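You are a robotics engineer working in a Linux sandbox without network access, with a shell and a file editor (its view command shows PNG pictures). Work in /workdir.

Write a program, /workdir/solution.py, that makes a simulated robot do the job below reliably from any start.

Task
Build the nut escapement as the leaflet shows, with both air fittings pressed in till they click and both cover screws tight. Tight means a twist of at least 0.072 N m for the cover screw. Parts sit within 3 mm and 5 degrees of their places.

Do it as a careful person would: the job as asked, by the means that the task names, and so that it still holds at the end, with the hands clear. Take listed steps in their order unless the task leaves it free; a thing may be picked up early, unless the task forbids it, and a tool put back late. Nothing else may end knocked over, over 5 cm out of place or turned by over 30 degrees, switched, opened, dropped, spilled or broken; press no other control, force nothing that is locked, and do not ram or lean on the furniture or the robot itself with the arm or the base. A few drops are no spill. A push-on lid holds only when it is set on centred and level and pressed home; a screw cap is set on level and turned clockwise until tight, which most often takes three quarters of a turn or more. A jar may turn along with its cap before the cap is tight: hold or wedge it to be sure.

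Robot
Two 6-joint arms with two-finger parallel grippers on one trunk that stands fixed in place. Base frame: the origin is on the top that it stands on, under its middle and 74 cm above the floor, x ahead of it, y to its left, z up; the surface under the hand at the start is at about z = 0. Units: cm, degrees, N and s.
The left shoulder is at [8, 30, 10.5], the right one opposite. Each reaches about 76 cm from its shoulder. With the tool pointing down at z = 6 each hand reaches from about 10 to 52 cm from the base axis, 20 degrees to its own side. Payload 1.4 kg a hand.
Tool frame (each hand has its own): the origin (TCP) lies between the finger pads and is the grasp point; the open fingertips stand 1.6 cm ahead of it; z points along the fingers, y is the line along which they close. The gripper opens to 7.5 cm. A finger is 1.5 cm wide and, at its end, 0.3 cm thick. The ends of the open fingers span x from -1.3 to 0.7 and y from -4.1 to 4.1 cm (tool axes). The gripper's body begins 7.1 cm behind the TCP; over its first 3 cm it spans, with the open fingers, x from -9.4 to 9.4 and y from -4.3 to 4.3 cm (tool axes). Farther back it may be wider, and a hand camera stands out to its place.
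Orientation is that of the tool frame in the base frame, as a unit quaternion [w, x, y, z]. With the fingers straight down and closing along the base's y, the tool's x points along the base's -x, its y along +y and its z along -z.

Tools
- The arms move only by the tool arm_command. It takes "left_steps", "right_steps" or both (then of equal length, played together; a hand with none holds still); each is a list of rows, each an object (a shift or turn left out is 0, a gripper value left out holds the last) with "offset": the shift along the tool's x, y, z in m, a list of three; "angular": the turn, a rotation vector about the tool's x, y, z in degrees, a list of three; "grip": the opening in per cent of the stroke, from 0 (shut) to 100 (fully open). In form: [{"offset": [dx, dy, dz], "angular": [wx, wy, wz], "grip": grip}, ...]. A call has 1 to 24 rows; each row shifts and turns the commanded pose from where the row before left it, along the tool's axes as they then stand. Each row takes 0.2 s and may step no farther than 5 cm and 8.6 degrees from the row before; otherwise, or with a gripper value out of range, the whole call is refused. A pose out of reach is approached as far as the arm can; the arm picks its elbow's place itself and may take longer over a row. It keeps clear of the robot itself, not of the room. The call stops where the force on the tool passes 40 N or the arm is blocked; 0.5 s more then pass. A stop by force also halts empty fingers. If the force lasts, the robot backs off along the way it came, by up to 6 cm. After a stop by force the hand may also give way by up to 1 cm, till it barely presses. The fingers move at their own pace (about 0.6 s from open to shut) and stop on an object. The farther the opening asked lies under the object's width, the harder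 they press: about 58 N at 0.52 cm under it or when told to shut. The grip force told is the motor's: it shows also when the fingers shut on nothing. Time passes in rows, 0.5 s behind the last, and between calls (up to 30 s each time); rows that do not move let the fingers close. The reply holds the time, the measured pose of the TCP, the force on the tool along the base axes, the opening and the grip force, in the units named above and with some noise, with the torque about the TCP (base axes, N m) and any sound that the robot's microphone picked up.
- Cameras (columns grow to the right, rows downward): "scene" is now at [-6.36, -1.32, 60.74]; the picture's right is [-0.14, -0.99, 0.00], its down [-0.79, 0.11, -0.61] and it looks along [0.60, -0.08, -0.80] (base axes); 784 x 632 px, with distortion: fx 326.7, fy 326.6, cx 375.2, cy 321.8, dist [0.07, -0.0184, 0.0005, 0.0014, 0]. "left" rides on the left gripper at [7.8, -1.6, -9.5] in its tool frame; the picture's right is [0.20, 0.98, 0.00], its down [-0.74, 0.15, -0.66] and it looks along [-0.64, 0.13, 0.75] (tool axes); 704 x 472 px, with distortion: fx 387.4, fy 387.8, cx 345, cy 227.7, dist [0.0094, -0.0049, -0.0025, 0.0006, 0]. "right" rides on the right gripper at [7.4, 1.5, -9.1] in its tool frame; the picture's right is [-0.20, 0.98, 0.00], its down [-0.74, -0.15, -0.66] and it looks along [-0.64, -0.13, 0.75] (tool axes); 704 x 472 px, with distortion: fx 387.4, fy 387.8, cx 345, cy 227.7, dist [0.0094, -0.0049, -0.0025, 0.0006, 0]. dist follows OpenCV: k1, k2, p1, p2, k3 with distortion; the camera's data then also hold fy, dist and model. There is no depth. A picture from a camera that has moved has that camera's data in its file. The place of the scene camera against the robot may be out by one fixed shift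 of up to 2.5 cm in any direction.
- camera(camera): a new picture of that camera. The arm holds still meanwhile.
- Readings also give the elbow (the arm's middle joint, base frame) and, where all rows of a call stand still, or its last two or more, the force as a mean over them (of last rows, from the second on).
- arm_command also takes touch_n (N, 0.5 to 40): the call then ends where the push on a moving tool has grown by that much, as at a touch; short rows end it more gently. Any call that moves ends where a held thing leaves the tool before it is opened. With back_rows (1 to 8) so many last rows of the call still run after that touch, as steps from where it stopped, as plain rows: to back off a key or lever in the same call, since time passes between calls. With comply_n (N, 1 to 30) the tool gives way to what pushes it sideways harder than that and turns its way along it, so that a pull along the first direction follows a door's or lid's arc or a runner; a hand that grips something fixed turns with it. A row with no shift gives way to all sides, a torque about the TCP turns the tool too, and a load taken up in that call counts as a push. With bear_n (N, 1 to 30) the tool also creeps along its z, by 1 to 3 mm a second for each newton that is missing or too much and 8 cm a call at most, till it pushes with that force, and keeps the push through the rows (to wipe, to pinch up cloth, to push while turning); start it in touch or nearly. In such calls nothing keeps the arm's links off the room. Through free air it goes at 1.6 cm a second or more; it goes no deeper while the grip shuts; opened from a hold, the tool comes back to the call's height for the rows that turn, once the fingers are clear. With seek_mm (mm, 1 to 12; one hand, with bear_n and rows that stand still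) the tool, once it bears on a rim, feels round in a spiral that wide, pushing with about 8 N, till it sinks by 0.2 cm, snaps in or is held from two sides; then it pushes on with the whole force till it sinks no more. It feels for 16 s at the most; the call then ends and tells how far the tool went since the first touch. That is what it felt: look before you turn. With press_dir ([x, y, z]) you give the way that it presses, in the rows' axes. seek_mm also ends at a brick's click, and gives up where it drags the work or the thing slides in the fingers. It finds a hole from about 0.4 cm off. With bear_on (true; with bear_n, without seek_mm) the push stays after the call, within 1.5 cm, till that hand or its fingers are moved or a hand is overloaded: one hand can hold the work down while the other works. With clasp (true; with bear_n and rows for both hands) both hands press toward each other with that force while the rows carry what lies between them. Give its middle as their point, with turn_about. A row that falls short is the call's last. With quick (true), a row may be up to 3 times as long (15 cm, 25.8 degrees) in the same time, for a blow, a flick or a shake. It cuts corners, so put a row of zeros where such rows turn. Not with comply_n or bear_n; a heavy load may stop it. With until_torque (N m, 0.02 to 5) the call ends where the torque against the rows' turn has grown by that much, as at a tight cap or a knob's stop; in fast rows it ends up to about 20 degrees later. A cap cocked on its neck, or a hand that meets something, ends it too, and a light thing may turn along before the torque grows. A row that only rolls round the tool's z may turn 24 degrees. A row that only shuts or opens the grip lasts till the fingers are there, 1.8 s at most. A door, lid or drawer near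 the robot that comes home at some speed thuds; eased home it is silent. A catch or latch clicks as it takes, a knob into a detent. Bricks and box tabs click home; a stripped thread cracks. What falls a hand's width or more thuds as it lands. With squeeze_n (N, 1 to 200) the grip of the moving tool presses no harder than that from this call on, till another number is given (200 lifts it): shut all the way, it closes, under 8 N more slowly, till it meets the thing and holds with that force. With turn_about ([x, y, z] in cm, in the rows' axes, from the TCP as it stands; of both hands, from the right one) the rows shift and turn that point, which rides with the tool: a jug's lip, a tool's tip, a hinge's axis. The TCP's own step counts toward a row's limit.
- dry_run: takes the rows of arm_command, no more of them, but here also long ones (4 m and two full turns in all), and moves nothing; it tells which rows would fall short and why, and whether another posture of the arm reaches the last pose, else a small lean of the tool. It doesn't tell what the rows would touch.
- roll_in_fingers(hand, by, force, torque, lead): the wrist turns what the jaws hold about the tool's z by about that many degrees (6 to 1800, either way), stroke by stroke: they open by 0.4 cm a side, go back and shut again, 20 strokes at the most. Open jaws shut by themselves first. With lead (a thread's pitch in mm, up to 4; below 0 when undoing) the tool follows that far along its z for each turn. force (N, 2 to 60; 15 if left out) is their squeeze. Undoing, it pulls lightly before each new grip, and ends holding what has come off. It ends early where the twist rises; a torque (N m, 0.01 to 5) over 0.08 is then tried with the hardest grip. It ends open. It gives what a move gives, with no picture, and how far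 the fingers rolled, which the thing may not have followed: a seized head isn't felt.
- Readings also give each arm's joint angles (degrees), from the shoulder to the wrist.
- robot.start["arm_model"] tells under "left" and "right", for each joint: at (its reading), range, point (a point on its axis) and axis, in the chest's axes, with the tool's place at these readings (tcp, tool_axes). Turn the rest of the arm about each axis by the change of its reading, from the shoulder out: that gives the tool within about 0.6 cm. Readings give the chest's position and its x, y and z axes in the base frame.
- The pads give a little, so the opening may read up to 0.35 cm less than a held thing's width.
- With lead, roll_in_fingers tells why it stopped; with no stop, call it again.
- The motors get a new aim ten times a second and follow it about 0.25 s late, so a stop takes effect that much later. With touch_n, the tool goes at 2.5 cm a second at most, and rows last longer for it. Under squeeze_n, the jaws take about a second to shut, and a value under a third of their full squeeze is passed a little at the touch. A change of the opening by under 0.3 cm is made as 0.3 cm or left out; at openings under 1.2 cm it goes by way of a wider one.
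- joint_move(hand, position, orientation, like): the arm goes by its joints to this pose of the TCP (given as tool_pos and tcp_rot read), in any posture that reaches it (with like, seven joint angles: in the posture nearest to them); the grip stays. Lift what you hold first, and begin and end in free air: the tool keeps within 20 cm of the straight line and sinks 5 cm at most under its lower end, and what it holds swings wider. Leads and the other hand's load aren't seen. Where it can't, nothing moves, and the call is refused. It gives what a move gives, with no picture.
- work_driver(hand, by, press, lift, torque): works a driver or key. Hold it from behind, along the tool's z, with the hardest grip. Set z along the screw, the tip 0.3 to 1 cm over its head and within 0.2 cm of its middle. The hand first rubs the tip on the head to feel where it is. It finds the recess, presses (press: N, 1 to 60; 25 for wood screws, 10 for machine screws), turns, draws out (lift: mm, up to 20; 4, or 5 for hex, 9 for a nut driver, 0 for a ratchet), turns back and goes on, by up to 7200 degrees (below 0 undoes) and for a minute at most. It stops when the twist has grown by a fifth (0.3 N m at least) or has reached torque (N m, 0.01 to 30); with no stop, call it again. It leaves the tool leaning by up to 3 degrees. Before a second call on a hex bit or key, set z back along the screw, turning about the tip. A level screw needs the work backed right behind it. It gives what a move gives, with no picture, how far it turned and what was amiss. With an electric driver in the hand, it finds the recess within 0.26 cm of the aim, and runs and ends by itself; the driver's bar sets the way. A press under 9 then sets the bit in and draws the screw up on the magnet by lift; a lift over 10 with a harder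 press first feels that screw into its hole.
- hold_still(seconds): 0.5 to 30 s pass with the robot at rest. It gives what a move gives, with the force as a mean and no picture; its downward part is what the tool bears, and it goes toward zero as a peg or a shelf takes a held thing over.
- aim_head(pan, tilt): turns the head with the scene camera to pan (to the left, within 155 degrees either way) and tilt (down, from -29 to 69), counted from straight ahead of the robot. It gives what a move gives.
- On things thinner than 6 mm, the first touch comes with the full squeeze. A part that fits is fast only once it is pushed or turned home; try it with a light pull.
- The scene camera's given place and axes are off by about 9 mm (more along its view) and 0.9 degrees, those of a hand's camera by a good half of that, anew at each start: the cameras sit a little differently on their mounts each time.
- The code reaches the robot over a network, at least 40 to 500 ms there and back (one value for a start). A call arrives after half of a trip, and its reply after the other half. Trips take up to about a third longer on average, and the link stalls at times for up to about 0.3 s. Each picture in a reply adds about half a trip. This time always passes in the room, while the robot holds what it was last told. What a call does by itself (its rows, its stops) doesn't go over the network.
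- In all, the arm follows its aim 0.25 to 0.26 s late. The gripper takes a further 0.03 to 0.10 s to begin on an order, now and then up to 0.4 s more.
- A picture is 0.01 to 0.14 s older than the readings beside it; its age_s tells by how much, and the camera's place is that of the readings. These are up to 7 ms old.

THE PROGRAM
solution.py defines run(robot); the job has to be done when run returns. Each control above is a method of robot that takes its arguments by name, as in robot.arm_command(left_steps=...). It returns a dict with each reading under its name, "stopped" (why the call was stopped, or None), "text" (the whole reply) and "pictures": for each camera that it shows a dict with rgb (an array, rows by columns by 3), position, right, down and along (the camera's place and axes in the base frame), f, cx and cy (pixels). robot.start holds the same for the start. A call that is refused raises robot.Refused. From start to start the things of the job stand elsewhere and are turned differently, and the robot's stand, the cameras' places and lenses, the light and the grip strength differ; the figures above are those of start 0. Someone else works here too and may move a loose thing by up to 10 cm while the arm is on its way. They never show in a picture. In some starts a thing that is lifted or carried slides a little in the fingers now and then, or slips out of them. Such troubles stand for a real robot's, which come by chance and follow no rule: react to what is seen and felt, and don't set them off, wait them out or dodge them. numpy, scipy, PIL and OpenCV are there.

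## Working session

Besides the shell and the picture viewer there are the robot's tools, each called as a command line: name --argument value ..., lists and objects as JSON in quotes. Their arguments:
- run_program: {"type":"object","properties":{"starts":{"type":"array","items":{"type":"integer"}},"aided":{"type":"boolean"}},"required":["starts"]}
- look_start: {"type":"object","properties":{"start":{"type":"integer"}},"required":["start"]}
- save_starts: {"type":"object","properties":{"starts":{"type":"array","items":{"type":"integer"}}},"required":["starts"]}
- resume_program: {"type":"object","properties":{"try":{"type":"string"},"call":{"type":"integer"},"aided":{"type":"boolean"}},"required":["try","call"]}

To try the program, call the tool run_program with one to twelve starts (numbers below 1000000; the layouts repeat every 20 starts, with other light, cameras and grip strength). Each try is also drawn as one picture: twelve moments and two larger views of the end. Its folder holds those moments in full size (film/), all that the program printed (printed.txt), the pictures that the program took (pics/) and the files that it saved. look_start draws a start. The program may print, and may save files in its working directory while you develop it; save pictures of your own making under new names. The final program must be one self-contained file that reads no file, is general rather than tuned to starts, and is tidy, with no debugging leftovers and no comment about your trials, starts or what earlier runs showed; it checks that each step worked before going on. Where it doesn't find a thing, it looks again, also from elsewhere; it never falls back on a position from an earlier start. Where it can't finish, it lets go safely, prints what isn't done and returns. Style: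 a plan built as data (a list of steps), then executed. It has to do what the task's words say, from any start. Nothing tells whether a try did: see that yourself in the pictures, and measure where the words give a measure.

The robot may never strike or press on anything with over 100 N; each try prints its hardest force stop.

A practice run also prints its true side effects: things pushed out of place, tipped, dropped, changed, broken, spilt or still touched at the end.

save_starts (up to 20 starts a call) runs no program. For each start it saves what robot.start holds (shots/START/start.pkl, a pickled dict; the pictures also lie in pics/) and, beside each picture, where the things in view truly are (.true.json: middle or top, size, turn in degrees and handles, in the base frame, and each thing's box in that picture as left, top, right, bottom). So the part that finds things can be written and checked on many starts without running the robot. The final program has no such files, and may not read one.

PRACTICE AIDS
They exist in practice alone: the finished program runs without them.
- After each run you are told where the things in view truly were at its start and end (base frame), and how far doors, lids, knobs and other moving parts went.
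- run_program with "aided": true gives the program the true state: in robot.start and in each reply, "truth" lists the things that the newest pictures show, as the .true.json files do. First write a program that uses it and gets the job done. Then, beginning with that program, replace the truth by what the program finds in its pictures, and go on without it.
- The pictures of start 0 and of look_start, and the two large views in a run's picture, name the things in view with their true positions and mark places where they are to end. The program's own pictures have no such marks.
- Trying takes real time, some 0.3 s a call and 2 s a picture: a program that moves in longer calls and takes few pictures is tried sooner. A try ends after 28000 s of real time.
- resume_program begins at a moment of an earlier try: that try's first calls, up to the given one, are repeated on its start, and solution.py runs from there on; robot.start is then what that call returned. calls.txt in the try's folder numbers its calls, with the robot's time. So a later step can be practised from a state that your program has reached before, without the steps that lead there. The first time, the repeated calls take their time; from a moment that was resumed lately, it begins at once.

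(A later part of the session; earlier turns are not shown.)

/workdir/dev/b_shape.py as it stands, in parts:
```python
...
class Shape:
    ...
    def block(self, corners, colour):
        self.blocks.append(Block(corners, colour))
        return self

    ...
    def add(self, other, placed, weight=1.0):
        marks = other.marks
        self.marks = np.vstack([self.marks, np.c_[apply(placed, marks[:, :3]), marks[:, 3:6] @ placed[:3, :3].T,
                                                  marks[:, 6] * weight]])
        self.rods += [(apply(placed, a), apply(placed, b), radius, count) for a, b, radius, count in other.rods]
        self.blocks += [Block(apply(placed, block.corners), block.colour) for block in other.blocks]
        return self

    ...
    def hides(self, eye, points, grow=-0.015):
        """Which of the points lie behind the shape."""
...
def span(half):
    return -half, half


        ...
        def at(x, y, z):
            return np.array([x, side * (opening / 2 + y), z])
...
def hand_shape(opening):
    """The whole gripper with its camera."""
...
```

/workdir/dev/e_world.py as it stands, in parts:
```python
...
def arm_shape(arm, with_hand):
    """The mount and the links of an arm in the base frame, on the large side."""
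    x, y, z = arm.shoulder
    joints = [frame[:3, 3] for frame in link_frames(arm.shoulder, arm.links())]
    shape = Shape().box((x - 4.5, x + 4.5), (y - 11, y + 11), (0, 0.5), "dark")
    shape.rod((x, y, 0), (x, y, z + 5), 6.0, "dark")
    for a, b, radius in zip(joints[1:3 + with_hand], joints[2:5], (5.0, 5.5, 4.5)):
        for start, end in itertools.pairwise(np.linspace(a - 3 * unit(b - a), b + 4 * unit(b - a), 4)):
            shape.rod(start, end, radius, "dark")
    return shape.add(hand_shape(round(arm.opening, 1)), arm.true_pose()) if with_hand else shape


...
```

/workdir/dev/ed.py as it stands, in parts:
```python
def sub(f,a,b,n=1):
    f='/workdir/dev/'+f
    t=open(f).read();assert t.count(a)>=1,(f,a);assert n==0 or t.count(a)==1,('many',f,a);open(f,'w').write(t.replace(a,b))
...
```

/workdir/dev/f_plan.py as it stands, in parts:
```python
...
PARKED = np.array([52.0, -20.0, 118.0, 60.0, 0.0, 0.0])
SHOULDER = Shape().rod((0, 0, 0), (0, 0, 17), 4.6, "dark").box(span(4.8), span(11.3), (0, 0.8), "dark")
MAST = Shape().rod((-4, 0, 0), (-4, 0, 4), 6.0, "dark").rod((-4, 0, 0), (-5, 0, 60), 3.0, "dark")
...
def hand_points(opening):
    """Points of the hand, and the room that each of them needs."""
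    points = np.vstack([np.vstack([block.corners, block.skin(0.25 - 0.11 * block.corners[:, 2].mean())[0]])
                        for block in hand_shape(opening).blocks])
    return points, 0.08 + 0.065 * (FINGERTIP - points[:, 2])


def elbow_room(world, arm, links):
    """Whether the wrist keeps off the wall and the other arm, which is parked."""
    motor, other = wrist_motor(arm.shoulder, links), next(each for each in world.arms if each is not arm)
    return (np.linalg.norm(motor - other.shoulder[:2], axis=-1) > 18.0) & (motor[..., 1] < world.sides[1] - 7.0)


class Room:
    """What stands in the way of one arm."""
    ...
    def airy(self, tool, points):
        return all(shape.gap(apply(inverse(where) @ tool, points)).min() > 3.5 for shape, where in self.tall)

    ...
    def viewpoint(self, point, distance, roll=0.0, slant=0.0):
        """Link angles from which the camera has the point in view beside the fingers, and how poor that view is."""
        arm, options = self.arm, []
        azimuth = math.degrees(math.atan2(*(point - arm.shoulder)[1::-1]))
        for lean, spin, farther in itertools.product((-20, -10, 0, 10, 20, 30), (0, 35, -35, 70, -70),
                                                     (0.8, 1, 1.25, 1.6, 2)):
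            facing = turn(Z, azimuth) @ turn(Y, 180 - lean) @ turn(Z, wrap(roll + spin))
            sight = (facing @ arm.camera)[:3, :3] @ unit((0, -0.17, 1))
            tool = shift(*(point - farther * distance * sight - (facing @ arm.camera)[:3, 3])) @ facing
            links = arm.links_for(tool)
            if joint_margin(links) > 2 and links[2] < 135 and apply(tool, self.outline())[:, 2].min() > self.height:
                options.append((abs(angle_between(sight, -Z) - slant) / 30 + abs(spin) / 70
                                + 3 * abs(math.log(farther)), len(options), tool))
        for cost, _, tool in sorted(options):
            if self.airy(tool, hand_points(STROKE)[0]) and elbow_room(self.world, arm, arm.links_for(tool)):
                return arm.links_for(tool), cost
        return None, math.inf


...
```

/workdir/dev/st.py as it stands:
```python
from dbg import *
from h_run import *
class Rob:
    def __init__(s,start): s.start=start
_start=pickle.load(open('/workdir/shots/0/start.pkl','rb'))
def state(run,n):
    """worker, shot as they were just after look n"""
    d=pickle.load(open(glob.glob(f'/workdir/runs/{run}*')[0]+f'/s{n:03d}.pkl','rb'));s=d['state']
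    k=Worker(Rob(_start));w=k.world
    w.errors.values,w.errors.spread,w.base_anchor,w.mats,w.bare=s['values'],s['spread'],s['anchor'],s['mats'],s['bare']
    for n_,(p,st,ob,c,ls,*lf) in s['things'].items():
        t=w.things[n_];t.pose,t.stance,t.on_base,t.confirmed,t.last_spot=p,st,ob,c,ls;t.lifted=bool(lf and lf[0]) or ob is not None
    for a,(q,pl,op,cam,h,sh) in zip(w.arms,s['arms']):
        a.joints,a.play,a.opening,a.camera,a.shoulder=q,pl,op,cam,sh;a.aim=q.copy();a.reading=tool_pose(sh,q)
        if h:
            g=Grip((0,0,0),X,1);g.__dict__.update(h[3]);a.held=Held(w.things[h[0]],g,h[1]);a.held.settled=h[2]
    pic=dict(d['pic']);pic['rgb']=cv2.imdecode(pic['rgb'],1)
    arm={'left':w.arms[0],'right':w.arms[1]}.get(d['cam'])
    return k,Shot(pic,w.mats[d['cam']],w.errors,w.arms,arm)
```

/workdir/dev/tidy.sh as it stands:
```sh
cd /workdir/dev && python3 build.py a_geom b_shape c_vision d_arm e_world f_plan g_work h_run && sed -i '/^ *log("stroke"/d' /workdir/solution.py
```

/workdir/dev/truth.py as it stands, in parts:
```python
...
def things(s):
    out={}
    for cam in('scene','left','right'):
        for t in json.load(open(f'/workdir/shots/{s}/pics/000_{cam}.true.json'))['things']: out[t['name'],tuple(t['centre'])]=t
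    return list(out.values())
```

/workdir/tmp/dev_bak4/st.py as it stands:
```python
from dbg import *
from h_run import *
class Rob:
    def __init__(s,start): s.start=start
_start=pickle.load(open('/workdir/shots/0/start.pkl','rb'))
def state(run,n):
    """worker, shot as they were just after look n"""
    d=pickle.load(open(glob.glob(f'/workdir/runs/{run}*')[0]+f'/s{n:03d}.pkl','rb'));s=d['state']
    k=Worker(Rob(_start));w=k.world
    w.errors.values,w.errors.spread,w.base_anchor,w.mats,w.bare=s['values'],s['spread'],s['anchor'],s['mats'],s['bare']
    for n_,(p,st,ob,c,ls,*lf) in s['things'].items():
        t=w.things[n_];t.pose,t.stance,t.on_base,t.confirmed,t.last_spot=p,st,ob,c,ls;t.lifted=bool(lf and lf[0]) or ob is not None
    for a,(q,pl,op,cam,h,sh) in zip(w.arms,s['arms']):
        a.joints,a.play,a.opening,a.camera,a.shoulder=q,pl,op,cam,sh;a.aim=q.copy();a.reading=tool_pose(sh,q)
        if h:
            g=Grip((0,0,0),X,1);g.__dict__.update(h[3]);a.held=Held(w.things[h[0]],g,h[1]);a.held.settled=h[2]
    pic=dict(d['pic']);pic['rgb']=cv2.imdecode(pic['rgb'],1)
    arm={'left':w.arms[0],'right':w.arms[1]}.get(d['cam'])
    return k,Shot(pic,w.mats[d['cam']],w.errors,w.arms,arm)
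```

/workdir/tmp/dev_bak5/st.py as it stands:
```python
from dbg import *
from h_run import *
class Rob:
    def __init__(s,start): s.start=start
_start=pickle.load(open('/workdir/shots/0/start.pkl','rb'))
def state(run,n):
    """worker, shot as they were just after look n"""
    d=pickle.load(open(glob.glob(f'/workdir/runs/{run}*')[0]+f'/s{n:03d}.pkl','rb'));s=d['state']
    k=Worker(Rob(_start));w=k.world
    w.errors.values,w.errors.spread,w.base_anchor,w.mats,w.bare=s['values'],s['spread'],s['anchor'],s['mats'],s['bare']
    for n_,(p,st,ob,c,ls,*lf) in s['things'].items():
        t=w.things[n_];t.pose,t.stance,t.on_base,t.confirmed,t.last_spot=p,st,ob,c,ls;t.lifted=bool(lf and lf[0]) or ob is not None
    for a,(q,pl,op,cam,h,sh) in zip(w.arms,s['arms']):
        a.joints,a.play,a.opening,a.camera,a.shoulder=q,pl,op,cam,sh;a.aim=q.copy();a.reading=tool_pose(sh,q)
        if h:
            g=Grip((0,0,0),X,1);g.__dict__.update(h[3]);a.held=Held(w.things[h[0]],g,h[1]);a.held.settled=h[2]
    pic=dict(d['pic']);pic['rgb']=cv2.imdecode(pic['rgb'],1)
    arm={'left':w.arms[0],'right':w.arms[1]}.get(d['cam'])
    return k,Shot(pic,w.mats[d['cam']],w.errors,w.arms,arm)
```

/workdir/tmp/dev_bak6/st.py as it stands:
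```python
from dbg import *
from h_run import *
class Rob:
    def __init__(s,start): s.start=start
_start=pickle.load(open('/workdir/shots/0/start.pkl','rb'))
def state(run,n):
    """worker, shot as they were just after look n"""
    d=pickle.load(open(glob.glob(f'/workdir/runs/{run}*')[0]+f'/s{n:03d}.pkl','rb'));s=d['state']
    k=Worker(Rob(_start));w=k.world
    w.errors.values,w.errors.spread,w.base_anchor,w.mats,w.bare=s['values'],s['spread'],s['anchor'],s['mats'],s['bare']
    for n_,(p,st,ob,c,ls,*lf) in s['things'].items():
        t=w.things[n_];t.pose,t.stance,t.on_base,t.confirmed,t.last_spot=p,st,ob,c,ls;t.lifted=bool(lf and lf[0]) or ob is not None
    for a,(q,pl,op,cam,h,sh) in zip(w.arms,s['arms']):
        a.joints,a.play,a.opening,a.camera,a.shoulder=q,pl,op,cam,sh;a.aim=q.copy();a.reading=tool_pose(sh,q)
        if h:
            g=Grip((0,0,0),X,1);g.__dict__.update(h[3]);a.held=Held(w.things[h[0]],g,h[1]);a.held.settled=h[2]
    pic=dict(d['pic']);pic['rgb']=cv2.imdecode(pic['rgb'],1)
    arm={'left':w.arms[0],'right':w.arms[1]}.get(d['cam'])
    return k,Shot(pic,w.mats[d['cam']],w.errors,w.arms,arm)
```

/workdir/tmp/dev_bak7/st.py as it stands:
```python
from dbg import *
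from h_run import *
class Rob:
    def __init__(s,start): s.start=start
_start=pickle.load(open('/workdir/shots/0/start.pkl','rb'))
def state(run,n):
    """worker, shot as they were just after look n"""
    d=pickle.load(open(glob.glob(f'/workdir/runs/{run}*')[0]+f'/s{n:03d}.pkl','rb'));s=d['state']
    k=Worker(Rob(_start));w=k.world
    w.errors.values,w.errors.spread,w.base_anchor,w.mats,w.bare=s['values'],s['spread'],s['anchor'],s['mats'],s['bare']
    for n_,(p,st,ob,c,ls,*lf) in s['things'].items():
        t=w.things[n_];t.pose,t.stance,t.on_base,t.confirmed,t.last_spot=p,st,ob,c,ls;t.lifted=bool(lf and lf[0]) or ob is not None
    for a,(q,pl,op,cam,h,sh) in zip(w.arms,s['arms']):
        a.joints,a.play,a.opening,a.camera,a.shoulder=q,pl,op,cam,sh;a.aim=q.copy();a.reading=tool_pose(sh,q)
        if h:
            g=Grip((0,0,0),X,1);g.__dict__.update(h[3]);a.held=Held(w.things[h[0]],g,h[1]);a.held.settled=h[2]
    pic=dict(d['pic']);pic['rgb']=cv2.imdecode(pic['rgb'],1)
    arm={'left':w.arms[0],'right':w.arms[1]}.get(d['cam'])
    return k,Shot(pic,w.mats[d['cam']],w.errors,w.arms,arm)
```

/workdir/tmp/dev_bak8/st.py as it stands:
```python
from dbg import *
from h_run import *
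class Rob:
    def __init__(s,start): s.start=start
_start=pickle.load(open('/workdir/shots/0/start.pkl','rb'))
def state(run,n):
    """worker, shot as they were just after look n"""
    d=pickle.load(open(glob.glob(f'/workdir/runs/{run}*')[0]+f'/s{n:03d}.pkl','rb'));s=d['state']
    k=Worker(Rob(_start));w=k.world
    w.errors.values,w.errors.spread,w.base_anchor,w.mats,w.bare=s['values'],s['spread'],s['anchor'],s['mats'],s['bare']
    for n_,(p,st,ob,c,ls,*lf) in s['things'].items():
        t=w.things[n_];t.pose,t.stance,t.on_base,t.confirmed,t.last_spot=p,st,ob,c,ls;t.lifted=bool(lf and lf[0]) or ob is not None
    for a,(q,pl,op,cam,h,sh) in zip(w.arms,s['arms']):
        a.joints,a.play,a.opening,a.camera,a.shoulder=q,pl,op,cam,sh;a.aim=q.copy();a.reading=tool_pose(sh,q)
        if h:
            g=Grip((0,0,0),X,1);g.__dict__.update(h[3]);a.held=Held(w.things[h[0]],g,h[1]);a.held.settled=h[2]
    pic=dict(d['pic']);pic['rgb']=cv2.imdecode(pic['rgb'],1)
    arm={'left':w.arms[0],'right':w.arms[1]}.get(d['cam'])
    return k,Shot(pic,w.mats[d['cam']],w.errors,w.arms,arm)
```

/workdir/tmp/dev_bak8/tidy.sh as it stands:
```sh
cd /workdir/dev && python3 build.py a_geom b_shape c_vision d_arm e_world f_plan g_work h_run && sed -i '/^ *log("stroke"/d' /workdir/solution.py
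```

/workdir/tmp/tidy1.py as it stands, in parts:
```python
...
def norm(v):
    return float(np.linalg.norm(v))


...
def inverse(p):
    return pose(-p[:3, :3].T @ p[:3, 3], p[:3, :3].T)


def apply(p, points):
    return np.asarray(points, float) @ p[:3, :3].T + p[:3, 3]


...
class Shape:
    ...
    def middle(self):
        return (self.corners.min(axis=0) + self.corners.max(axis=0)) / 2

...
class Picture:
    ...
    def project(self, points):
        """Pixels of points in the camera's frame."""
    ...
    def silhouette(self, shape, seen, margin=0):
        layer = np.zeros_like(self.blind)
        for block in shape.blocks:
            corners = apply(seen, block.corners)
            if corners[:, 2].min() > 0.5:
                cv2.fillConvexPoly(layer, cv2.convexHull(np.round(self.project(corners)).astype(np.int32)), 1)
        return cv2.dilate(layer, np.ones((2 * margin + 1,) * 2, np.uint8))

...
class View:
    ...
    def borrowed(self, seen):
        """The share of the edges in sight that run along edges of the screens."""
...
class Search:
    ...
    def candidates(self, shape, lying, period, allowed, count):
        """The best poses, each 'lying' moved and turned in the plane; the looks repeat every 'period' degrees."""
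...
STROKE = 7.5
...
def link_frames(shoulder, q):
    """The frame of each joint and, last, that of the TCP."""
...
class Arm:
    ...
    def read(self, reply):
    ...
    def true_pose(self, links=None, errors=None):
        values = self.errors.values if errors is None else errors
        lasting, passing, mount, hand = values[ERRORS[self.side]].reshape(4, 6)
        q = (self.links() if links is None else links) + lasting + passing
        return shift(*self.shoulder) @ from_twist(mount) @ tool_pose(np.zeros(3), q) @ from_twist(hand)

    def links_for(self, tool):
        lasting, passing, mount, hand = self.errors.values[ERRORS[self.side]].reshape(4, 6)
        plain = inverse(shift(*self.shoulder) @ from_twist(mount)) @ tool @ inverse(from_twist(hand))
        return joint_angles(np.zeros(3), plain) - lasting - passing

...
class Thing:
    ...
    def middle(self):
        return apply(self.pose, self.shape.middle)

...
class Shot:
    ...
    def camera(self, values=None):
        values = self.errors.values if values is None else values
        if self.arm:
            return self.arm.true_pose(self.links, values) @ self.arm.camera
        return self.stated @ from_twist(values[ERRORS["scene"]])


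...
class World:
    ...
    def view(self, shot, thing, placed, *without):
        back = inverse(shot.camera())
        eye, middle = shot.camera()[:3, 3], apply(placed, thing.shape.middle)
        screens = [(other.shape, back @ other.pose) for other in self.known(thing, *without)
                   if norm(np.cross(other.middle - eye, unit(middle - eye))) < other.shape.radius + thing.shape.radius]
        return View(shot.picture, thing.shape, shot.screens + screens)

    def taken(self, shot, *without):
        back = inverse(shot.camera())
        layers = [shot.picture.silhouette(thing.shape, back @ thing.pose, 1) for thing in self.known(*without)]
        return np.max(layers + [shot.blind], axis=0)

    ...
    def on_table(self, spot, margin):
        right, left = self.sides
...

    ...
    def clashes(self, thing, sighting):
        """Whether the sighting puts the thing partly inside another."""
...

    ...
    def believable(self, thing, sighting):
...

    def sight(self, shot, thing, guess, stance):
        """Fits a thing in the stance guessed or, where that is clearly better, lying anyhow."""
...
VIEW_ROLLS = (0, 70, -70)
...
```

run_program --starts '[131,126]'

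```text
start 131: the program ran to its end; ended at 1893 s after 1133 calls; force stops 0; side effects: none; picture: runs/038_start131/film.png
truly, at the start (base frame, cm): track rail middle [25.2, 36.2, 1.7], turned -125.0 degrees; track rail middle [29.0, 33.5, 1.7], turned -125.0 degrees; amber cover middle [45.5, 42.2, 1.8], turned 179.0 degrees; white shuttle middle [12.8, 12.3, 1.4], turned 27.0 degrees; red guide middle [11.1, 3.8, 0.9], turned 176.0 degrees; air cylinder middle [42.7, -25.2, 1.4], turned -106.0 degrees; orange sensor middle [44.1, 1.9, 2.6], turned -76.0 degrees; air fitting middle [13.3, -9.2, 0.6], turned 66.0 degrees; air fitting middle [14.4, -21.8, 0.6], turned 114.0 degrees; cover screw middle [41.6, -9.0, 2.4], turned -110.0 degrees; cover screw middle [40.1, -13.1, 2.4], turned -110.0 degrees; bench screwdriver middle [43.5, 19.1, 1.5], turned -75.0 degrees; cover rest middle [43.4, 37.8, 0.6], turned -86.0 degrees; plate rest middle [23.6, 37.3, 0.6], turned -125.0 degrees; screw holder middle [40.9, -11.1, 1.3], turned -110.0 degrees; fitting stand middle [33.0, -11.5, 1.2], turned -90.0 degrees
truly, at the end (base frame, cm): brass wear plate middle [24.5, 15.0, 2.2], turned 90.0 degrees; track rail middle [22.8, 15.0, 3.1], turned 90.0 degrees; amber cover middle [24.5, 15.0, 4.5], turned -90.0 degrees; white shuttle middle [25.8, 7.7, 3.2], turned -89.0 degrees; red guide middle [25.3, 5.4, 2.7], turned 90.0 degrees; air cylinder middle [31.1, 7.8, 3.2], turned -91.0 degrees; orange sensor middle [24.5, 12.4, 6.2], turned -79.0 degrees; air fitting middle [31.2, 7.8, 5.2], turned 96.0 degrees; air fitting middle [33.8, 7.7, 5.2], turned -24.0 degrees; cover screw middle [26.2, 15.0, 2.8], turned -175.0 degrees; cover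 screw middle [22.9, 15.0, 2.8], turned -159.0 degrees; plate rest middle [23.6, 37.3, 0.6], turned -125.0 degrees; cover rest middle [43.4, 37.8, 0.6], turned -86.0 degrees; bench screwdriver middle [43.5, 19.1, 1.5], turned -75.0 degrees; escapement base middle [27.7, 12.2, 2.2], turned -90.0 degrees; fitting stand middle [33.0, -11.5, 1.2], turned -90.0 degrees
Setback: the first rail slipped out of the fingers.
Setback: the second fitting is nowhere to be found where it can be grasped.
Setback: the second screw doesn't sit in its place.
Setback: the second screw doesn't sit in its place.
The escapement is built.
fitted 12 pics 155 cpu 176

start 126: the program ran to its end; ended at 1876 s after 957 calls; force stops 0; side effects: none; picture: runs/038_start126/film.png
truly, at the start (base frame, cm): brass wear plate middle [20.9, 15.0, 1.6], turned -83.0 degrees; track rail middle [27.4, 15.7, 1.7], turned -83.0 degrees; track rail middle [31.9, 16.3, 1.7], turned -83.0 degrees; amber cover middle [43.4, 23.3, 2.1], turned 98.0 degrees; white shuttle middle [34.4, -42.2, 1.4], turned 178.0 degrees; red guide middle [18.8, -21.7, 0.9], turned -142.0 degrees; air cylinder middle [23.2, -35.1, 1.4], turned -140.0 degrees; orange sensor middle [56.2, -26.0, 2.6], turned 129.0 degrees; air fitting middle [20.8, -28.4, 0.6], turned -178.0 degrees; air fitting middle [27.6, -16.0, 0.6], turned 11.0 degrees; cover screw middle [44.1, -21.0, 2.4], turned -89.0 degrees; cover screw middle [44.2, -25.4, 2.4], turned -89.0 degrees; fitting stand middle [38.0, -26.5, 1.2], turned -90.0 degrees; cover rest middle [43.1, 25.6, 0.6], turned -117.0 degrees; screw holder middle [44.1, -23.2, 1.3], turned -89.0 degrees; plate rest middle [25.4, 15.5, 0.6], turned -83.0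 degrees
truly, at the end (base frame, cm): brass wear plate middle [29.5, 0.0, 2.2], turned -90.0 degrees; track rail middle [27.9, 0.0, 3.1], turned -90.0 degrees; track rail middle [31.2, 0.0, 3.1], turned -90.0 degrees; amber cover middle [29.5, 0.0, 4.5], turned -90.0 degrees; white shuttle middle [30.8, -7.3, 3.2], turned -89.0 degrees; red guide middle [30.3, -9.6, 2.7], turned -90.0 degrees; air cylinder middle [36.1, -7.3, 3.2], turned -90.0 degrees; orange sensor middle [29.5, -2.6, 6.2], turned 161.0 degrees; air fitting middle [38.8, -7.3, 5.2], turned 33.0 degrees; air fitting middle [36.2, -7.3, 5.2], turned -88.0 degrees; cover screw middle [31.2, 0.0, 2.8], turned -128.0 degrees; cover screw middle [27.9, 0.0, 2.8], turned -112.0 degrees; fitting stand middle [38.0, -26.5, 1.2], turned -90.0 degrees; cover rest middle [43.1, 25.6, 0.6], turned -117.0 degrees; plate rest middle [25.4, 15.5, 0.6], turned -83.0 degrees; screw holder middle [44.2, -23.2, 1.3], turned -89.0 degrees
The escapement is built.
fitted 12 pics 116 cpu 128
```

```bash
cd /workdir; cp tmp/tidy1.py solution.py; cd runs/038_start131; grep -n "Setback\|nowhere\|PRESS_IN\|SCREW_IN\|RECOVER" log.txt | head -30; n=$(grep -n "PRESS_IN" log.txt | sed -n 2p | cut -d: -f1); sed -n "$n,+70p" log.txt | cut -c1-170
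```

```text
73: 166.2 #20 RECOVER
352: 741.6 #84 SETBACK the second fitting is nowhere to be found where it can be grasped
353: 741.6 #84 RECOVER
565:1436.0 #130 RECOVER
585:1488.8 #135 RECOVERsed: -e expression #1, char 1: unknown command: ','
```

```bash
cd /workdir/runs/038_start131; sed -n "255,385p" log.txt | cut -c1-150 | grep -v "trim\|height"
```

```text
 561.3 #57 LET_GO
 567.0 #58   base [ 0.03 -0.1   0.07 -0.3  -0.09  0.06] sup 0.91 in 0.90 out 0.97 vis 0.18 n 106 sd [0.014, 0.014, 0.031]
 567.0 #58 SITS first fitting True [-0.01 -0.02  0.    0.03 -0.01  4.46] sup 0.94
 572.6 #58 CLOSE_ON
 573.5 #59   base [ 0.09  0.19 -0.    0.32 -0.12  0.  ] sup 0.91 in 0.88 out 0.95 vis 0.11 n 67 sd [0.027, 0.019, 0.035]
 573.5 #59   host first fitting [  4.55   3.61   3.8    0.05   0.08 104.78]
 578.4 #59   closed True 1.08 1.15
 586.2 #59   CALL arm_command None | ['heard: snap']
 588.0 #59 LET_GO
 591.8 #60   base [ 0.09  0.02  0.02  0.06 -0.15 -0.05] sup 0.91 in 0.90 out 0.96 vis 0.11 n 62 sd [0.028, 0.023, 0.037]
 591.8 #60 SITS first fitting True [ 0.01 -0.01 -0.    0.05 -0.04 -3.65] sup 0.90
 602.1 #61   forget second fitting
 602.1 #61   forget cover
 602.1 #61   forget cover rest
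 602.1 #61   forget second fitting
 602.1 #61   forget second fitting
 602.1 #62   forget cover
 602.1 #62   forget cover rest
 602.1 #62   forget second fitting
 602.1 #62   forget second fitting
 602.1 #63   forget cover
 602.1 #63   forget cover rest
 602.1 #63   forget second fitting
 602.1 #63   forget second fitting
 602.1 #64   forget cover
 602.1 #64   forget cover rest
 602.1 #64   forget second fitting
 602.1 #64   forget second fitting
 608.3 #65   seen leaflet [59.73 13.48 13.42] yaw -88 tilt 0 sup 0.95 in 0.93 out 0.58 vis 1.00  
 608.3 #65   seen driver [41.87 19.38  1.56] yaw -77 tilt 0 sup 0.88 in 0.80 out 1.00 vis 0.97  
 608.3 #65   forget cover
 608.3 #65   seen cover rest [41.9  38.3   0.42] yaw 93 tilt 1 sup 0.86 in 0.81 out 0.97 vis 1.00  
 608.3 #65   seen sensor [43.1   2.48  2.55] yaw 13 tilt 0 sup 0.89 in 0.65 out 0.99 vis 1.00  
 608.3 #65   seen second fitting [42.6  44.08  0.54] yaw 78 tilt 88 sup 0.71 in 0.66 out 0.97 vis 1.00  
 618.8 #66   forget cover rest
 618.8 #66   forget second fitting
 618.8 #66   seen cover [44.1  42.86  1.91] yaw 179 tilt 24 sup 0.85 in 0.85 out 0.78 vis 0.91 loose unsure
 618.8 #66   seen cover rest [42.08 38.44  0.59] yaw 95 tilt 0 sup 0.91 in 0.92 out 0.98 vis 0.60  
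 618.8 #66   forget second fitting
 618.8 #66   forget second fitting
 626.7 #67   seen second fitting [38.22 42.85  0.56] yaw 173 tilt 88 sup 0.71 in 0.74 out 0.95 vis 0.73  
 631.5 #68   seen cover [44.05 42.96  1.88] yaw 179 tilt 24 sup 0.84 in 0.83 out 0.85 vis 0.88 loose 
 631.5 #68   seen cover rest [42.06 38.52  0.59] yaw 95 tilt 0 sup 0.90 in 0.91 out 0.98 vis 0.59  
 631.5 #68   forget second fitting
 631.5 #68   forget second fitting
 631.5 #68   forget second fitting
 634.6 #69   seen second fitting [27.45 23.86  0.5 ] yaw 81 tilt 88 sup 0.74 in 0.77 out 0.89 vis 0.95  
 641.4 #70   seen plate rest [22.   38.11  0.55] yaw 56 tilt 1 sup 0.92 in 0.97 out 0.97 vis 0.63  
 641.4 #70   forget second fitting
 641.4 #70   forget second fitting
 641.4 #70   forget second fitting
 652.9 #71   forget second fitting
 652.9 #71   forget second fitting
 656.8 #72   seen second fitting [ 13.37 -21.71   0.49] yaw 23 tilt 88 sup 0.87 in 0.86 out 1.00 vis 0.95  
 658.8 #73   forget second fitting
 658.8 #73   forget second fitting
 658.8 #73   forget second fitting
 670.3 #74   forget second fitting
 670.3 #74   forget second fitting
 677.9 #75   seen plate rest [22.44 37.92  0.58] yaw 56 tilt 0 sup 0.91 in 0.96 out 0.97 vis 0.56  
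 677.9 #75   forget second fitting
 677.9 #75   forget second fitting
 684.4 #76   seen holder [ 39.95 -10.58   1.28] yaw 70 tilt 0 sup 0.94 in 0.97 out 0.98 vis 0.74  
 684.4 #76   forget second fitting
 684.4 #76   forget second fitting
 692.6 #77   seen driver [42.05 19.75  1.95] yaw -73 tilt 9 sup 0.77 in 0.85 out 0.99 vis 0.99 loose unsure
 692.6 #77   seen cover [44.03 42.9   2.07] yaw 179 tilt 24 sup 0.81 in 0.73 out 0.87 vis 0.91 loose 
 692.6 #77   seen cover rest [42.03 38.59  0.59] yaw 95 tilt 0 sup 0.84 in 0.93 out 0.98 vis 0.75  
 692.6 #77   forget second fitting
 692.6 #77   forget second fitting
 704.0 #78   seen stand [ 31.95 -11.1    1.19] yaw -89 tilt 0 sup 0.95 in 0.94 out 0.99 vis 1.00  
 704.0 #78   seen holder [ 39.85 -10.55   1.28] yaw 70 tilt 0 sup 0.93 in 0.88 out 0.98 vis 0.84  
 704.0 #78   seen sensor [42.92  2.44  2.56] yaw 13 tilt 0 sup 0.84 in 0.71 out 0.99 vis 1.00  
 704.0 #78   forget second fitting
 704.0 #78   forget second fitting
 712.0 #79   seen cover [44.28 42.91  2.02] yaw 179 tilt 24 sup 0.86 in 0.83 out 0.79 vis 0.95 loose 
 712.0 #79   forget second fitting
 712.0 #79   forget second fitting
 722.3 #80   seen stand [ 31.92 -10.98   1.19] yaw -89 tilt 0 sup 0.95 in 0.94 out 0.97 vis 0.73  
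 722.3 #80   seen second fitting [50.76 -2.41  0.58] yaw -177 tilt 88 sup 0.65 in 0.99 out 0.68 vis 0.39  
 725.5 #81   seen sensor [43.24  2.61  2.53] yaw 12 tilt 0 sup 0.87 in 0.90 out 0.99 vis 1.00  
 725.5 #81   forget second fitting
 725.5 #81   forget second fitting
 725.5 #81   forget second fitting
 728.4 #82   seen stand [ 31.91 -11.17   1.19] yaw -89 tilt 0 sup 0.93 in 0.95 out 0.98 vis 0.91  
 728.4 #82   forget second fitting
 728.4 #82   forget second fitting
 737.6 #83   seen driver [41.45 19.17  1.79] yaw -72 tilt 7 sup 0.77 in 0.82 out 0.99 vis 0.74 loose 
 737.6 #83   forget second fitting
 737.6 #83   forget second fitting
 741.6 #84   seen driver [40.78 19.55  2.59] yaw -74 tilt 6 sup 0.77 in 0.75 out 0.99 vis 0.68 loose 
 741.6 #84   seen plate rest [22.49 38.    0.53] yaw 56 tilt 1 sup 0.92 in 0.96 out 0.97 vis 0.60  
 741.6 #84   seen cover rest [42.32 38.75  0.61] yaw 95 tilt 0 sup 0.88 in 0.93 out 0.97 vis 0.62  
 741.6 #84   forget second fitting
 741.6 #84   forget second fitting
 741.6 #84 SETBACK the second fitting is nowhere to be found where it can be grasped
 741.6 #84 RECOVER
 745.1 #84   forget second fitting
 752.7 #85   seen sensor [43.3   2.48  2.53] yaw 12 tilt 0 sup 0.86 in 0.90 out 0.99 vis 1.00  
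 752.7 #85   forget second fitting
 752.7 #85   forget second fitting
 757.2 #86   seen sensor [43.14  2.41  2.59] yaw 15 tilt 0 sup 0.94 in 0.69 out 0.99 vis 0.68  
 757.2 #86   forget second fitting
 757.2 #86   forget second fitting
 767.6 #87   seen sensor [43.43  2.52  2.61] yaw 15 tilt 0 sup 0.84 in 0.82 out 0.99 vis 0.78  
 767.6 #87   forget second fitting
 767.6 #87   forget second fitting
 773.5 #88   seen leaflet [60.63 14.84 13.3 ] yaw -89 tilt 0 sup 0.96 in 0.93 out 0.57 vis 0.61  
 773.5 #88   forget cover rest
 773.5 #88   seen second fitting [ 14.46 -20.07   0.56] yaw 20 tilt 88 sup 0.82 in 0.76 out 0.99 vis 1.00  
 781.9 #89   seen second fitting [ 13.31 -21.65   0.51] yaw 28 tilt 88 sup 0.88 in 0.86 out 1.00 vis 0.95  
 781.9 #89   forget cover rest
 781.9 #89   plan second fitting ('right', array([0.  , 0.  , 1.35]), 'tilt 30', array([ 37.,  12., 130.,  66.,  -3.,  13.])) False [ 47.34 -29.24   0
 787.3 #89 CLOSE_ON
 788.9 #90   forget second fitting
 788.9 #90   closed False 5.21 2.7
 793.5 #91   forget cover rest
 793.5 #91   seen second fitting [ 19.97 -21.5    0.55] yaw -53 tilt 88 sup 0.86 in 0.94 out 0.99 vis 1.00  
 793.5 #91   plan second fitting ('right', array([0. , 0. , 1.6]), 'tilt 10', array([ 32.,   2., 131.,  56.,   1.,  -1.])) False [ 38.46 -29.72   0.52
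 798.2 #91 CLOSE_ON
 799.8 #92   seen second fitting [ 20.01 -21.55   0.52] yaw -53 tilt 88 sup 0.87 in 0.97 out 0.99 vis 1.00  
 812.6 #92   closed True 1.08 1.28
 812.6 #92 SET_DOWN
 818.8 #93   held second fitting [-0. -0.  0.  0.  0.  0.] sup 0.92 n 62 open 1.05 
 823.6 #93 LET_GO
 831.8 #94   seen second fitting [ 38.2  -31.64   0.53] yaw -19 tilt 88 sup 0.87 in 0.91 out 0.99 vis 0.85  
```

```bash
cd /workdir/dev; cat > t92.py <<'E'
from st import *
import sys
for n in map(int,sys.argv[2].split(',')):
    k,shot=state(sys.argv[1],n);w=k.world;t=w.things[sys.argv[3]]
    print(n,shot.arm and shot.arm.side,shot.camera()[:3,3].round(1),'t',None if t.pose is None else t.middle.round(1),'sides',w.sides)
    s=Search(shot.picture,shot.camera(),w.taken(shot,t),shot.blind)
    for g in s.candidates(t.shape,t.stances[0],360,lambda p,m:p[0]<20+m and p[1]<0+m and w.on_table(p,m),4)[:2]:
        x=w.sight(shot,t,g,t.stances[0]);px=shot.picture.project(apply(x.match.seen,t.shape.middle))
        print('  ',apply(x.pose,t.shape.middle).round(1),px.round(),'sup %.2f in %.2f out %.2f pale %.2f vis %.2f score %.2f'%(x.match.support,x.inner,x.outer,x.palest,x.match.in_sight,x.score),'near',x.near,'good',x.good,'clear',x.clear,'bel',w.believable(t,x),'clash',w.clashes(t,x),'borrow',x.view.borrowed(x.match.seen))
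    im=shot.picture.rgb[:,:,::-1].copy();m=w.taken(shot,t)>0;im[m]=im[m]//2+np.array([0,0,100],np.uint8);cv2.imwrite(f'/workdir/tmp/m{n}.png',cv2.rotate(im,cv2.ROTATE_180))
E
python3 t92.py 038_start131 61,72,73,89 "second fitting"; cd ../tmp; python3 -c "
import cv2,numpy as np
cv2.imwrite('a.png',np.vstack([np.hstack([cv2.imread(f'm{n}.png') for n in p]) for p in ((61,72),(73,89))]))"
```

```text
61 right [  6.5 -26.5  21.9] t [ 13.6 -21.9   0.5] sides (np.float64(-53.0), np.float64(75.0))
72 right [ 11.6 -24.2  22. ] t None sides (np.float64(-51.0), np.float64(75.0))
   [ 13.4 -21.7   0.5] [396. 130.] sup 0.87 in 0.86 out 1.00 pale 0.85 vis 0.95 score 0.88 near True good True clear True bel True clash False borrow 0.0
   [ 13.4 -21.7   0.5] [396. 130.] sup 0.87 in 0.86 out 1.00 pale 0.85 vis 0.95 score 0.88 near True good True clear True bel True clash False borrow 0.0
73 right [  6.3 -26.5  21.9] t [ 13.4 -21.7   0.5] sides (np.float64(-51.0), np.float64(75.0))
89 right [  7.7 -25.1  21.9] t [ 14.5 -20.1   0.6] sides (np.float64(-51.0), np.float64(75.0))
   [ 13.3 -21.7   0.5] [339. 143.] sup 0.88 in 0.86 out 1.00 pale 0.72 vis 0.95 score 0.89 near True good True clear True bel True clash False borrow 0.0
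   [ 13.5 -22.    0.6] [333. 141.] sup 0.71 in 0.59 out 1.00 pale 0.01 vis 0.95 score 0.70 near True good False clear False bel False clash False borrow 0.0
```

View /workdir/tmp/a.png

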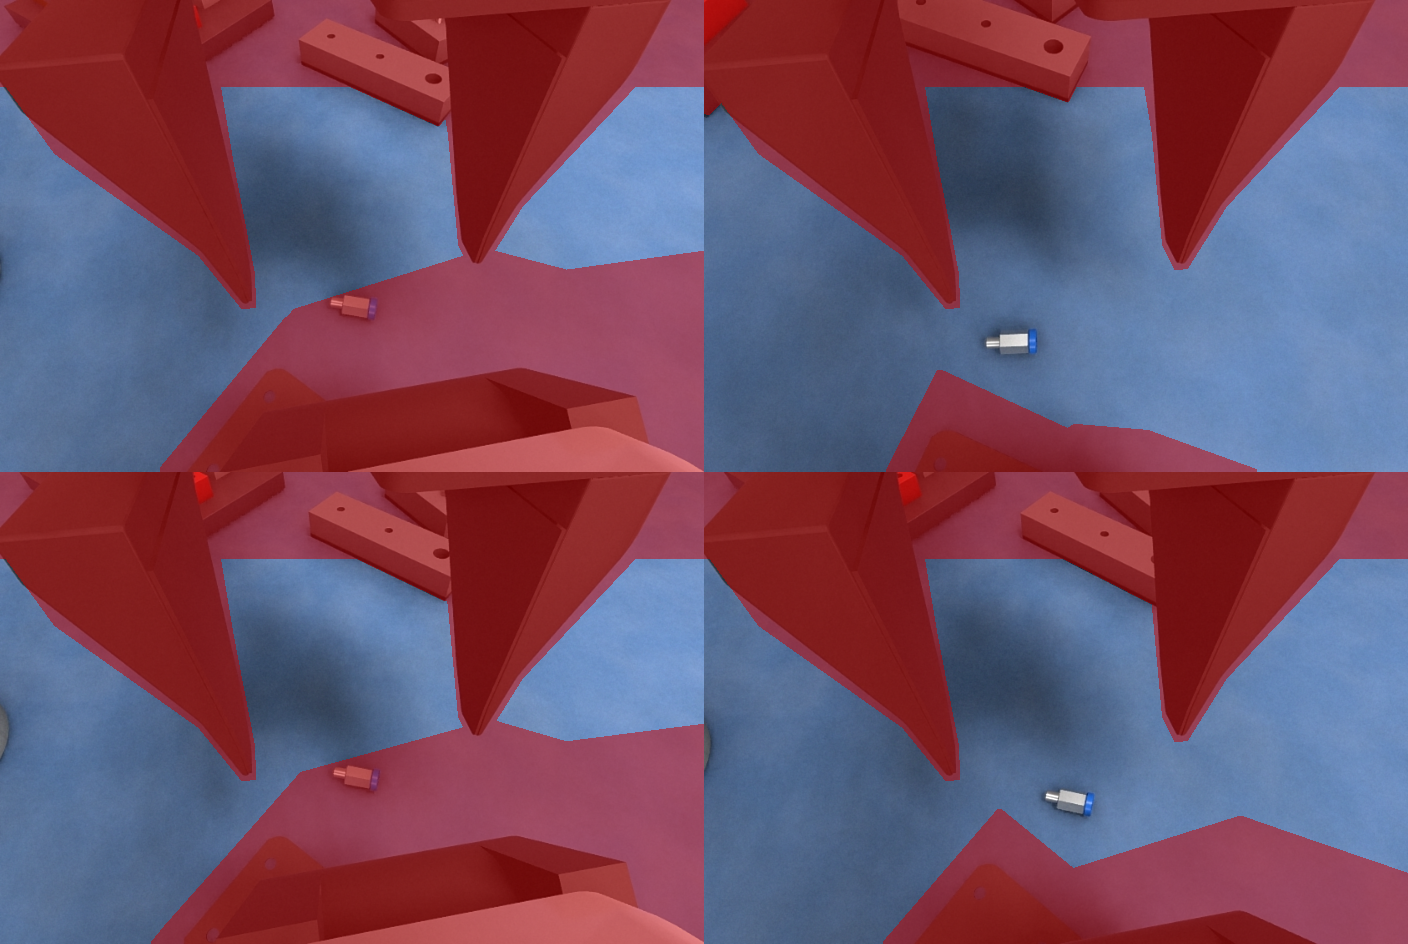

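```bash
cd /workdir/dev; cp -r /workdir/dev /workdir/tmp/dev_bak9; grep -n "def hides" -A16 b_shape.py; grep -n "arm_shape" *.py | grep -v "^t\|^x_"; grep -n "VIEW_ROLLS" [a-h]_*.py | head -3; grep -n "look_at(\|viewpoint(" [a-h]_*.py; cat ed.py
```

```text
125:    def hides(self, eye, points, grow=-0.015):
126-        """Which of the points lie behind the shape."""
127-        hidden = np.zeros(len(points), bool)
128-        for block in self.blocks:
129-            start = block.planes[:, :3] @ eye + block.planes[:, 3] - grow
130-            end = points @ block.planes[:, :3].T + block.planes[:, 3] - grow
131-            crossing = start / np.where(start == end, 1e-9, start - end)
132-            enters = np.where((start > 0) & (end < start), crossing, 0.0).max(axis=1, initial=0.0)
133-            leaves = np.where((start <= 0) & (end > start), crossing, 1.0).min(axis=1, initial=1.0)
134-            hidden |= (enters < leaves) & ~((start > 0) & (end > 0)).any(axis=1)
135-        return hidden
136-
137-    def gap(self, points):
138-        """About how far each point is from the shape; below zero inside it."""
139-        return np.min([(points @ block.planes[:, :3].T + block.planes[:, 3]).max(axis=-1)
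140-                       for block in self.blocks], axis=0)
141-
e_world.py:116:def arm_shape(arm, with_hand):
e_world.py:158:            self.picture.blind |= self.picture.silhouette(arm_shape(other, other is not arm), inverse(self.camera()), 2)
g_work.py:185:        for roll in VIEW_ROLLS * (spot is not None):
g_work.py:198:            for roll in 2 * VIEW_ROLLS:
g_work.py:452:            for roll in VIEW_ROLLS:
f_plan.py:86:    def viewpoint(self, point, distance, roll=0.0, slant=0.0):
g_work.py:113:    def look_at(self, point, distance, arms=None, roll=0.0, slant=0.0):
g_work.py:115:        options = [(*Room(self.world, arm).viewpoint(point, distance, roll, slant), arm) for arm in arms or self.arms]
g_work.py:160:                    near = self.look_at(world.base.middle, 23.0, [arm], roll, slant)
g_work.py:177:        shot = self.look_at(spot, distance, roll=roll, slant=20.0 * bool(roll))
g_work.py:453:                shot = self.look_at(seats[0, :3, 3], 18.0, roll=roll)
def sub(f,a,b,n=1):
    f='/workdir/dev/'+f
    t=open(f).read();assert t.count(a)>=1,(f,a);assert n==0 or t.count(a)==1,('many',f,a);open(f,'w').write(t.replace(a,b))
def cut(f,a,b,new):
    """replace from a up to (not incl.) b"""
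    f='/workdir/dev/'+f
    t=open(f).read();assert t.count(a)==1,(t.count(a),a);i=t.index(a);j=t.index(b,i+1) if b else len(t);open(f,'w').write(t[:i]+new+t[j:])
```

```bash
cd /workdir/dev; sed -n 60,75p b_shape.py; grep -n "^def \|^class " b_shape.py | head -8; cat > e51.py <<'E'
from ed import *
sub('e_world.py','''def arm_shape(arm, with_hand):''','''def arm_shape(arm, links, with_hand):''')
sub('e_world.py','''link_frames(arm.shoulder, arm.links())]''','''link_frames(arm.shoulder, links)]''')
sub('e_world.py','''    return shape.add(hand_shape(round(arm.opening, 1)), arm.true_pose()) if with_hand else shape''','''    return shape.add(hand_shape(round(arm.opening, 1)), arm.true_pose(links)) if with_hand else shape''')
sub('e_world.py','''            self.picture.blind |= self.picture.silhouette(arm_shape(other, other is not arm), inverse(self.camera()), 2)
''','''            shape = arm_shape(other, other.links(), other is not arm)
            self.picture.blind |= self.picture.silhouette(shape, inverse(self.camera()), 2)
''')
sub('f_plan.py','''    def viewpoint(self, point''','''    def hides_itself(self, links, point):
        """Whether the arm, at these link angles, comes between its camera and a small thing at that point."""
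        camera, shape = self.arm.true_pose(links) @ self.arm.camera, arm_shape(self.arm, links, False)
        shape.blocks = [block for block in shape.blocks if apply(inverse(camera), block.corners)[:, 2].min() > 0.5]
        return shape.hides(camera[:3, 3], point + AROUND).any()

    def viewpoint(self, point''')
sub('f_plan.py','''        for cost, _, tool in sorted(options):
            if self.airy(tool, hand_points(STROKE)[0]) and elbow_room(self.world, arm, arm.links_for(tool)):
                return arm.links_for(tool), cost
        return None, math.inf
''','''        best = None, math.inf
        for cost, _, tool, links in sorted(options):
            if cost < best[1] and self.airy(tool, hand_points(STROKE)[0]) and elbow_room(self.world, arm, links):
                best = min(best, (links, cost + 4.0 * self.hides_itself(links, point)), key=lambda option: option[1])
        return best
''')
sub('f_plan.py','''len(options), tool))
        best''','''len(options), tool, links))
        best''')
sub('f_plan.py','''SHOULDER = Shape()''','''AROUND = np.array([(x, y, 0.6) for x in span(1.6) for y in span(1.6)])
SHOULDER = Shape()''')
E
python3 e51.py; grep -n "def span" -A3 *.py | head -5
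cat > t93.py <<'E'
from st import *
import time,copy
k,shot=state('038_start131',61);w=k.world;t=w.things['second fitting']
orig=Room.hides_itself
def pick(p,roll,on):
    Room.hides_itself=orig if on else (lambda *a:False)
    o=[(*Room(w,a).viewpoint(p,23.,roll,20.*bool(roll)),a) for a in w.arms]
    return min(o,key=lambda o:o[1]+norm(p-o[2].shoulder)/25)
def masked(links,arm,p):
    cam=arm.true_pose(links)@arm.camera;pic=shot.picture
    m=pic.silhouette(arm_shape(arm,links,False),inverse(cam),2)
    q=p+np.array([(x,y,0) for x in(-1.2,0,1.2) for y in (-1.2,0,1.2)])
    return pic.at(m,pic.project(apply(inverse(cam),q))).mean(),norm(cam[:3,3]-p)
p=np.array([13.6,-21.9,.5])
for roll in VIEW_ROLLS:
    for on in (0,1):
        t0=time.time();l,c,a=pick(p,roll,on);print(roll,on,a.side,l.round(),round(c,2),np.round(masked(l,a,p),2),round(time.time()-t0,2))
n=ch=bad0=bad1=0
for x in range(8,60,4):
    row=''
    for y in range(-50,52,4):
        p=np.array([x,y,.5]);r=[pick(p,0,on) for on in(0,1)]
        if r[0][0] is None: row+=' ';continue
        m=[masked(l,a,p) for l,c,a in r];same=r[0][2] is r[1][2] and np.allclose(r[0][0],r[1][0])
        row+='.' if same and not m[1][0] else 'X' if m[1][0] else 'F' if m[1][1]>35 else '+' if m[0][0] else 'c'
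    print('%2d'%x,row)
E
timeout 200 python3 t93.py
```

```text
    def prism(self, outline, low, high, colour, weight=1.0, foot=0.5):
        top, bottom = ([(x, y, z) for x, y in outline] for z in (high, low))
        for a, b in zip(top, bottom):
            self.line(a, b, 0.7 * weight)
        return self.loop(top, weight).loop(bottom, foot * weight).block(top + bottom, colour)

    def box(self, xs, ys, zs, colour, **weights):
        return self.prism([(xs[0], ys[0]), (xs[1], ys[0]), (xs[1], ys[1]), (xs[0], ys[1])], *zs, colour, **weights)

    def hexagon(self, radius, low, high, colour):
        return self.prism(ring(np.zeros(3), radius, count=6)[0][:, :2], low, high, colour, weight=0.7, foot=1.0)

    def rod(self, a, b, radius, colour, ends=(1.0, 1.0)):
        a, b = np.array(a, float), np.array(b, float)
        self.rods.append((a, b, radius, max(2, round(norm(b - a) / min(self.spacing, radius)))))
        self.circle(a, radius, unit(b - a), ends[0]).circle(b, radius, unit(b - a), ends[1])
8:class Block:
24:def ring(centre, radius, axis=Z, count=16):
31:class Shape:
158:def span(half):
162:def strip_shape(width, height, rows, colour):
169:def cover_shape():
174:def guide_shape():
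178:def shuttle_shape():
b_shape.py:158:def span(half):
b_shape.py-159-    return -half, half
b_shape.py-160-
b_shape.py-161-
0 0 right [ 46. -22. 126.  84.  -0.   3.] 0.71 [ 0.67 23.  ] 0.05
0 1 left [-82.  11. 100.  36.   2.  -1.] 2.69 [ 0.   28.75] 0.07
70 0 right [ 46. -22. 126.  84.  -0.   3.] 1.04 [ 0.67 23.  ] 0.06
70 1 right [ 42. -23. 127.  84.   1. 104.] 1.04 [ 0. 23.] 0.07
-70 0 right [ 46. -22. 126.  84.  -0.   3.] 1.04 [ 0.67 23.  ] 0.05
-70 1 left [ -90.   13.   79.   54.   -2. -112.] 2.3 [ 0.  36.8] 0.07
 8 ..X.....X........XX....X..
12 ..........................
16 ....X.X...................
20 ..........................
24 ..........................
28 ..........................
32 ..........................
36 ..........................
40 ..........................
44 ..........................
48 ..........................
52 ..........................
56 ..........................
```

```bash
cd /workdir/dev; cat > t94.py <<'E'
exec(open('t93.py').read().split("p=np.array([13.6")[0])
from multiprocessing import Pool
def row(x):
    out=['','']
    for y in np.arange(-45,-13,1.5):
        p=np.array([x,y,.5])
        for on in (0,1):
            r=[pick(p,roll,on) for roll in VIEW_ROLLS]
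            out[on]+=str(sum(l is not None and masked(l,a,p)[0]==0 for l,c,a in r))
    return '%4.1f %s   %s'%(x,*out)
with Pool(8) as P: print('\n'.join(P.map(row,[9,10.5,12,13.5,15,16.5,18,19.5])))
print(w.arms[1].shoulder)
E
nproc; OMP_NUM_THREADS=1 timeout 170 python3 t94.py
```

```text
2
 9.0 3300222222232233300333   3300222222232233330333
10.5 3300022222333233300333   3300022222333233310333
12.0 3322033322333333032333   3322033322333333332333
13.5 3333103332333330133333   3333213332333333333333
15.0 3333310333333301333333   3333320333333333333333
16.5 3333333000000033333333   3333333111111133333333
18.0 3333333333333333333333   3333333333333333333333
19.5 3333333333333333333333   3333333333333333333333
[  6.   -29.99  10.51]
```

```bash
cd /workdir/dev; sh tidy.sh; cd ..; awk 'length>120' solution.py | wc -l; python3 -m py_compile solution.py && echo ok; diff tmp/tidy1.py solution.py; cp solution.py tmp/tidy2.py; cd dev; (timeout 100 python3 fake.py 0 11 2>&1 | tail -4)
```

```text
0
ok
1196c1196
< def arm_shape(arm, with_hand):
---
> def arm_shape(arm, links, with_hand):
1199c1199
<     joints = [frame[:3, 3] for frame in link_frames(arm.shoulder, arm.links())]
---
>     joints = [frame[:3, 3] for frame in link_frames(arm.shoulder, links)]
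1205c1205
<     return shape.add(hand_shape(round(arm.opening, 1)), arm.true_pose()) if with_hand else shape
---
>     return shape.add(hand_shape(round(arm.opening, 1)), arm.true_pose(links)) if with_hand else shape
1238c1238,1239
<             self.picture.blind |= self.picture.silhouette(arm_shape(other, other is not arm), inverse(self.camera()), 2)
---
>             shape = arm_shape(other, other.links(), other is not arm)
>             self.picture.blind |= self.picture.silhouette(shape, inverse(self.camera()), 2)
1614a1616
> AROUND = np.array([(x, y, 0.6) for x in span(1.6) for y in span(1.6)])
1686a1689,1694
>     def hides_itself(self, links, point):
>         """Whether the arm, at these link angles, comes between its camera and a small thing at that point."""
>         camera, shape = self.arm.true_pose(links) @ self.arm.camera, arm_shape(self.arm, links, False)
>         shape.blocks = [block for block in shape.blocks if apply(inverse(camera), block.corners)[:, 2].min() > 0.5]
>         return shape.hides(camera[:3, 3], point + AROUND).any()
> 
1699,1703c1707,1712
<                                 + 3 * abs(math.log(farther)), len(options), tool))
<         for cost, _, tool in sorted(options):
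<             if self.airy(tool, hand_points(STROKE)[0]) and elbow_room(self.world, arm, arm.links_for(tool)):
<                 return arm.links_for(tool), cost
<         return None, math.inf
---
>                                 + 3 * abs(math.log(farther)), len(options), tool, links))
>         best = None, math.inf
>         for cost, _, tool, links in sorted(options):
>             if cost < best[1] and self.airy(tool, hand_points(STROKE)[0]) and elbow_room(self.world, arm, links):
>                 best = min(best, (links, cost + 4.0 * self.hides_itself(links, point)), key=lambda option: option[1])
>         return best
The escapement is built.
11 t 1111 calls 549 cpu 26
```

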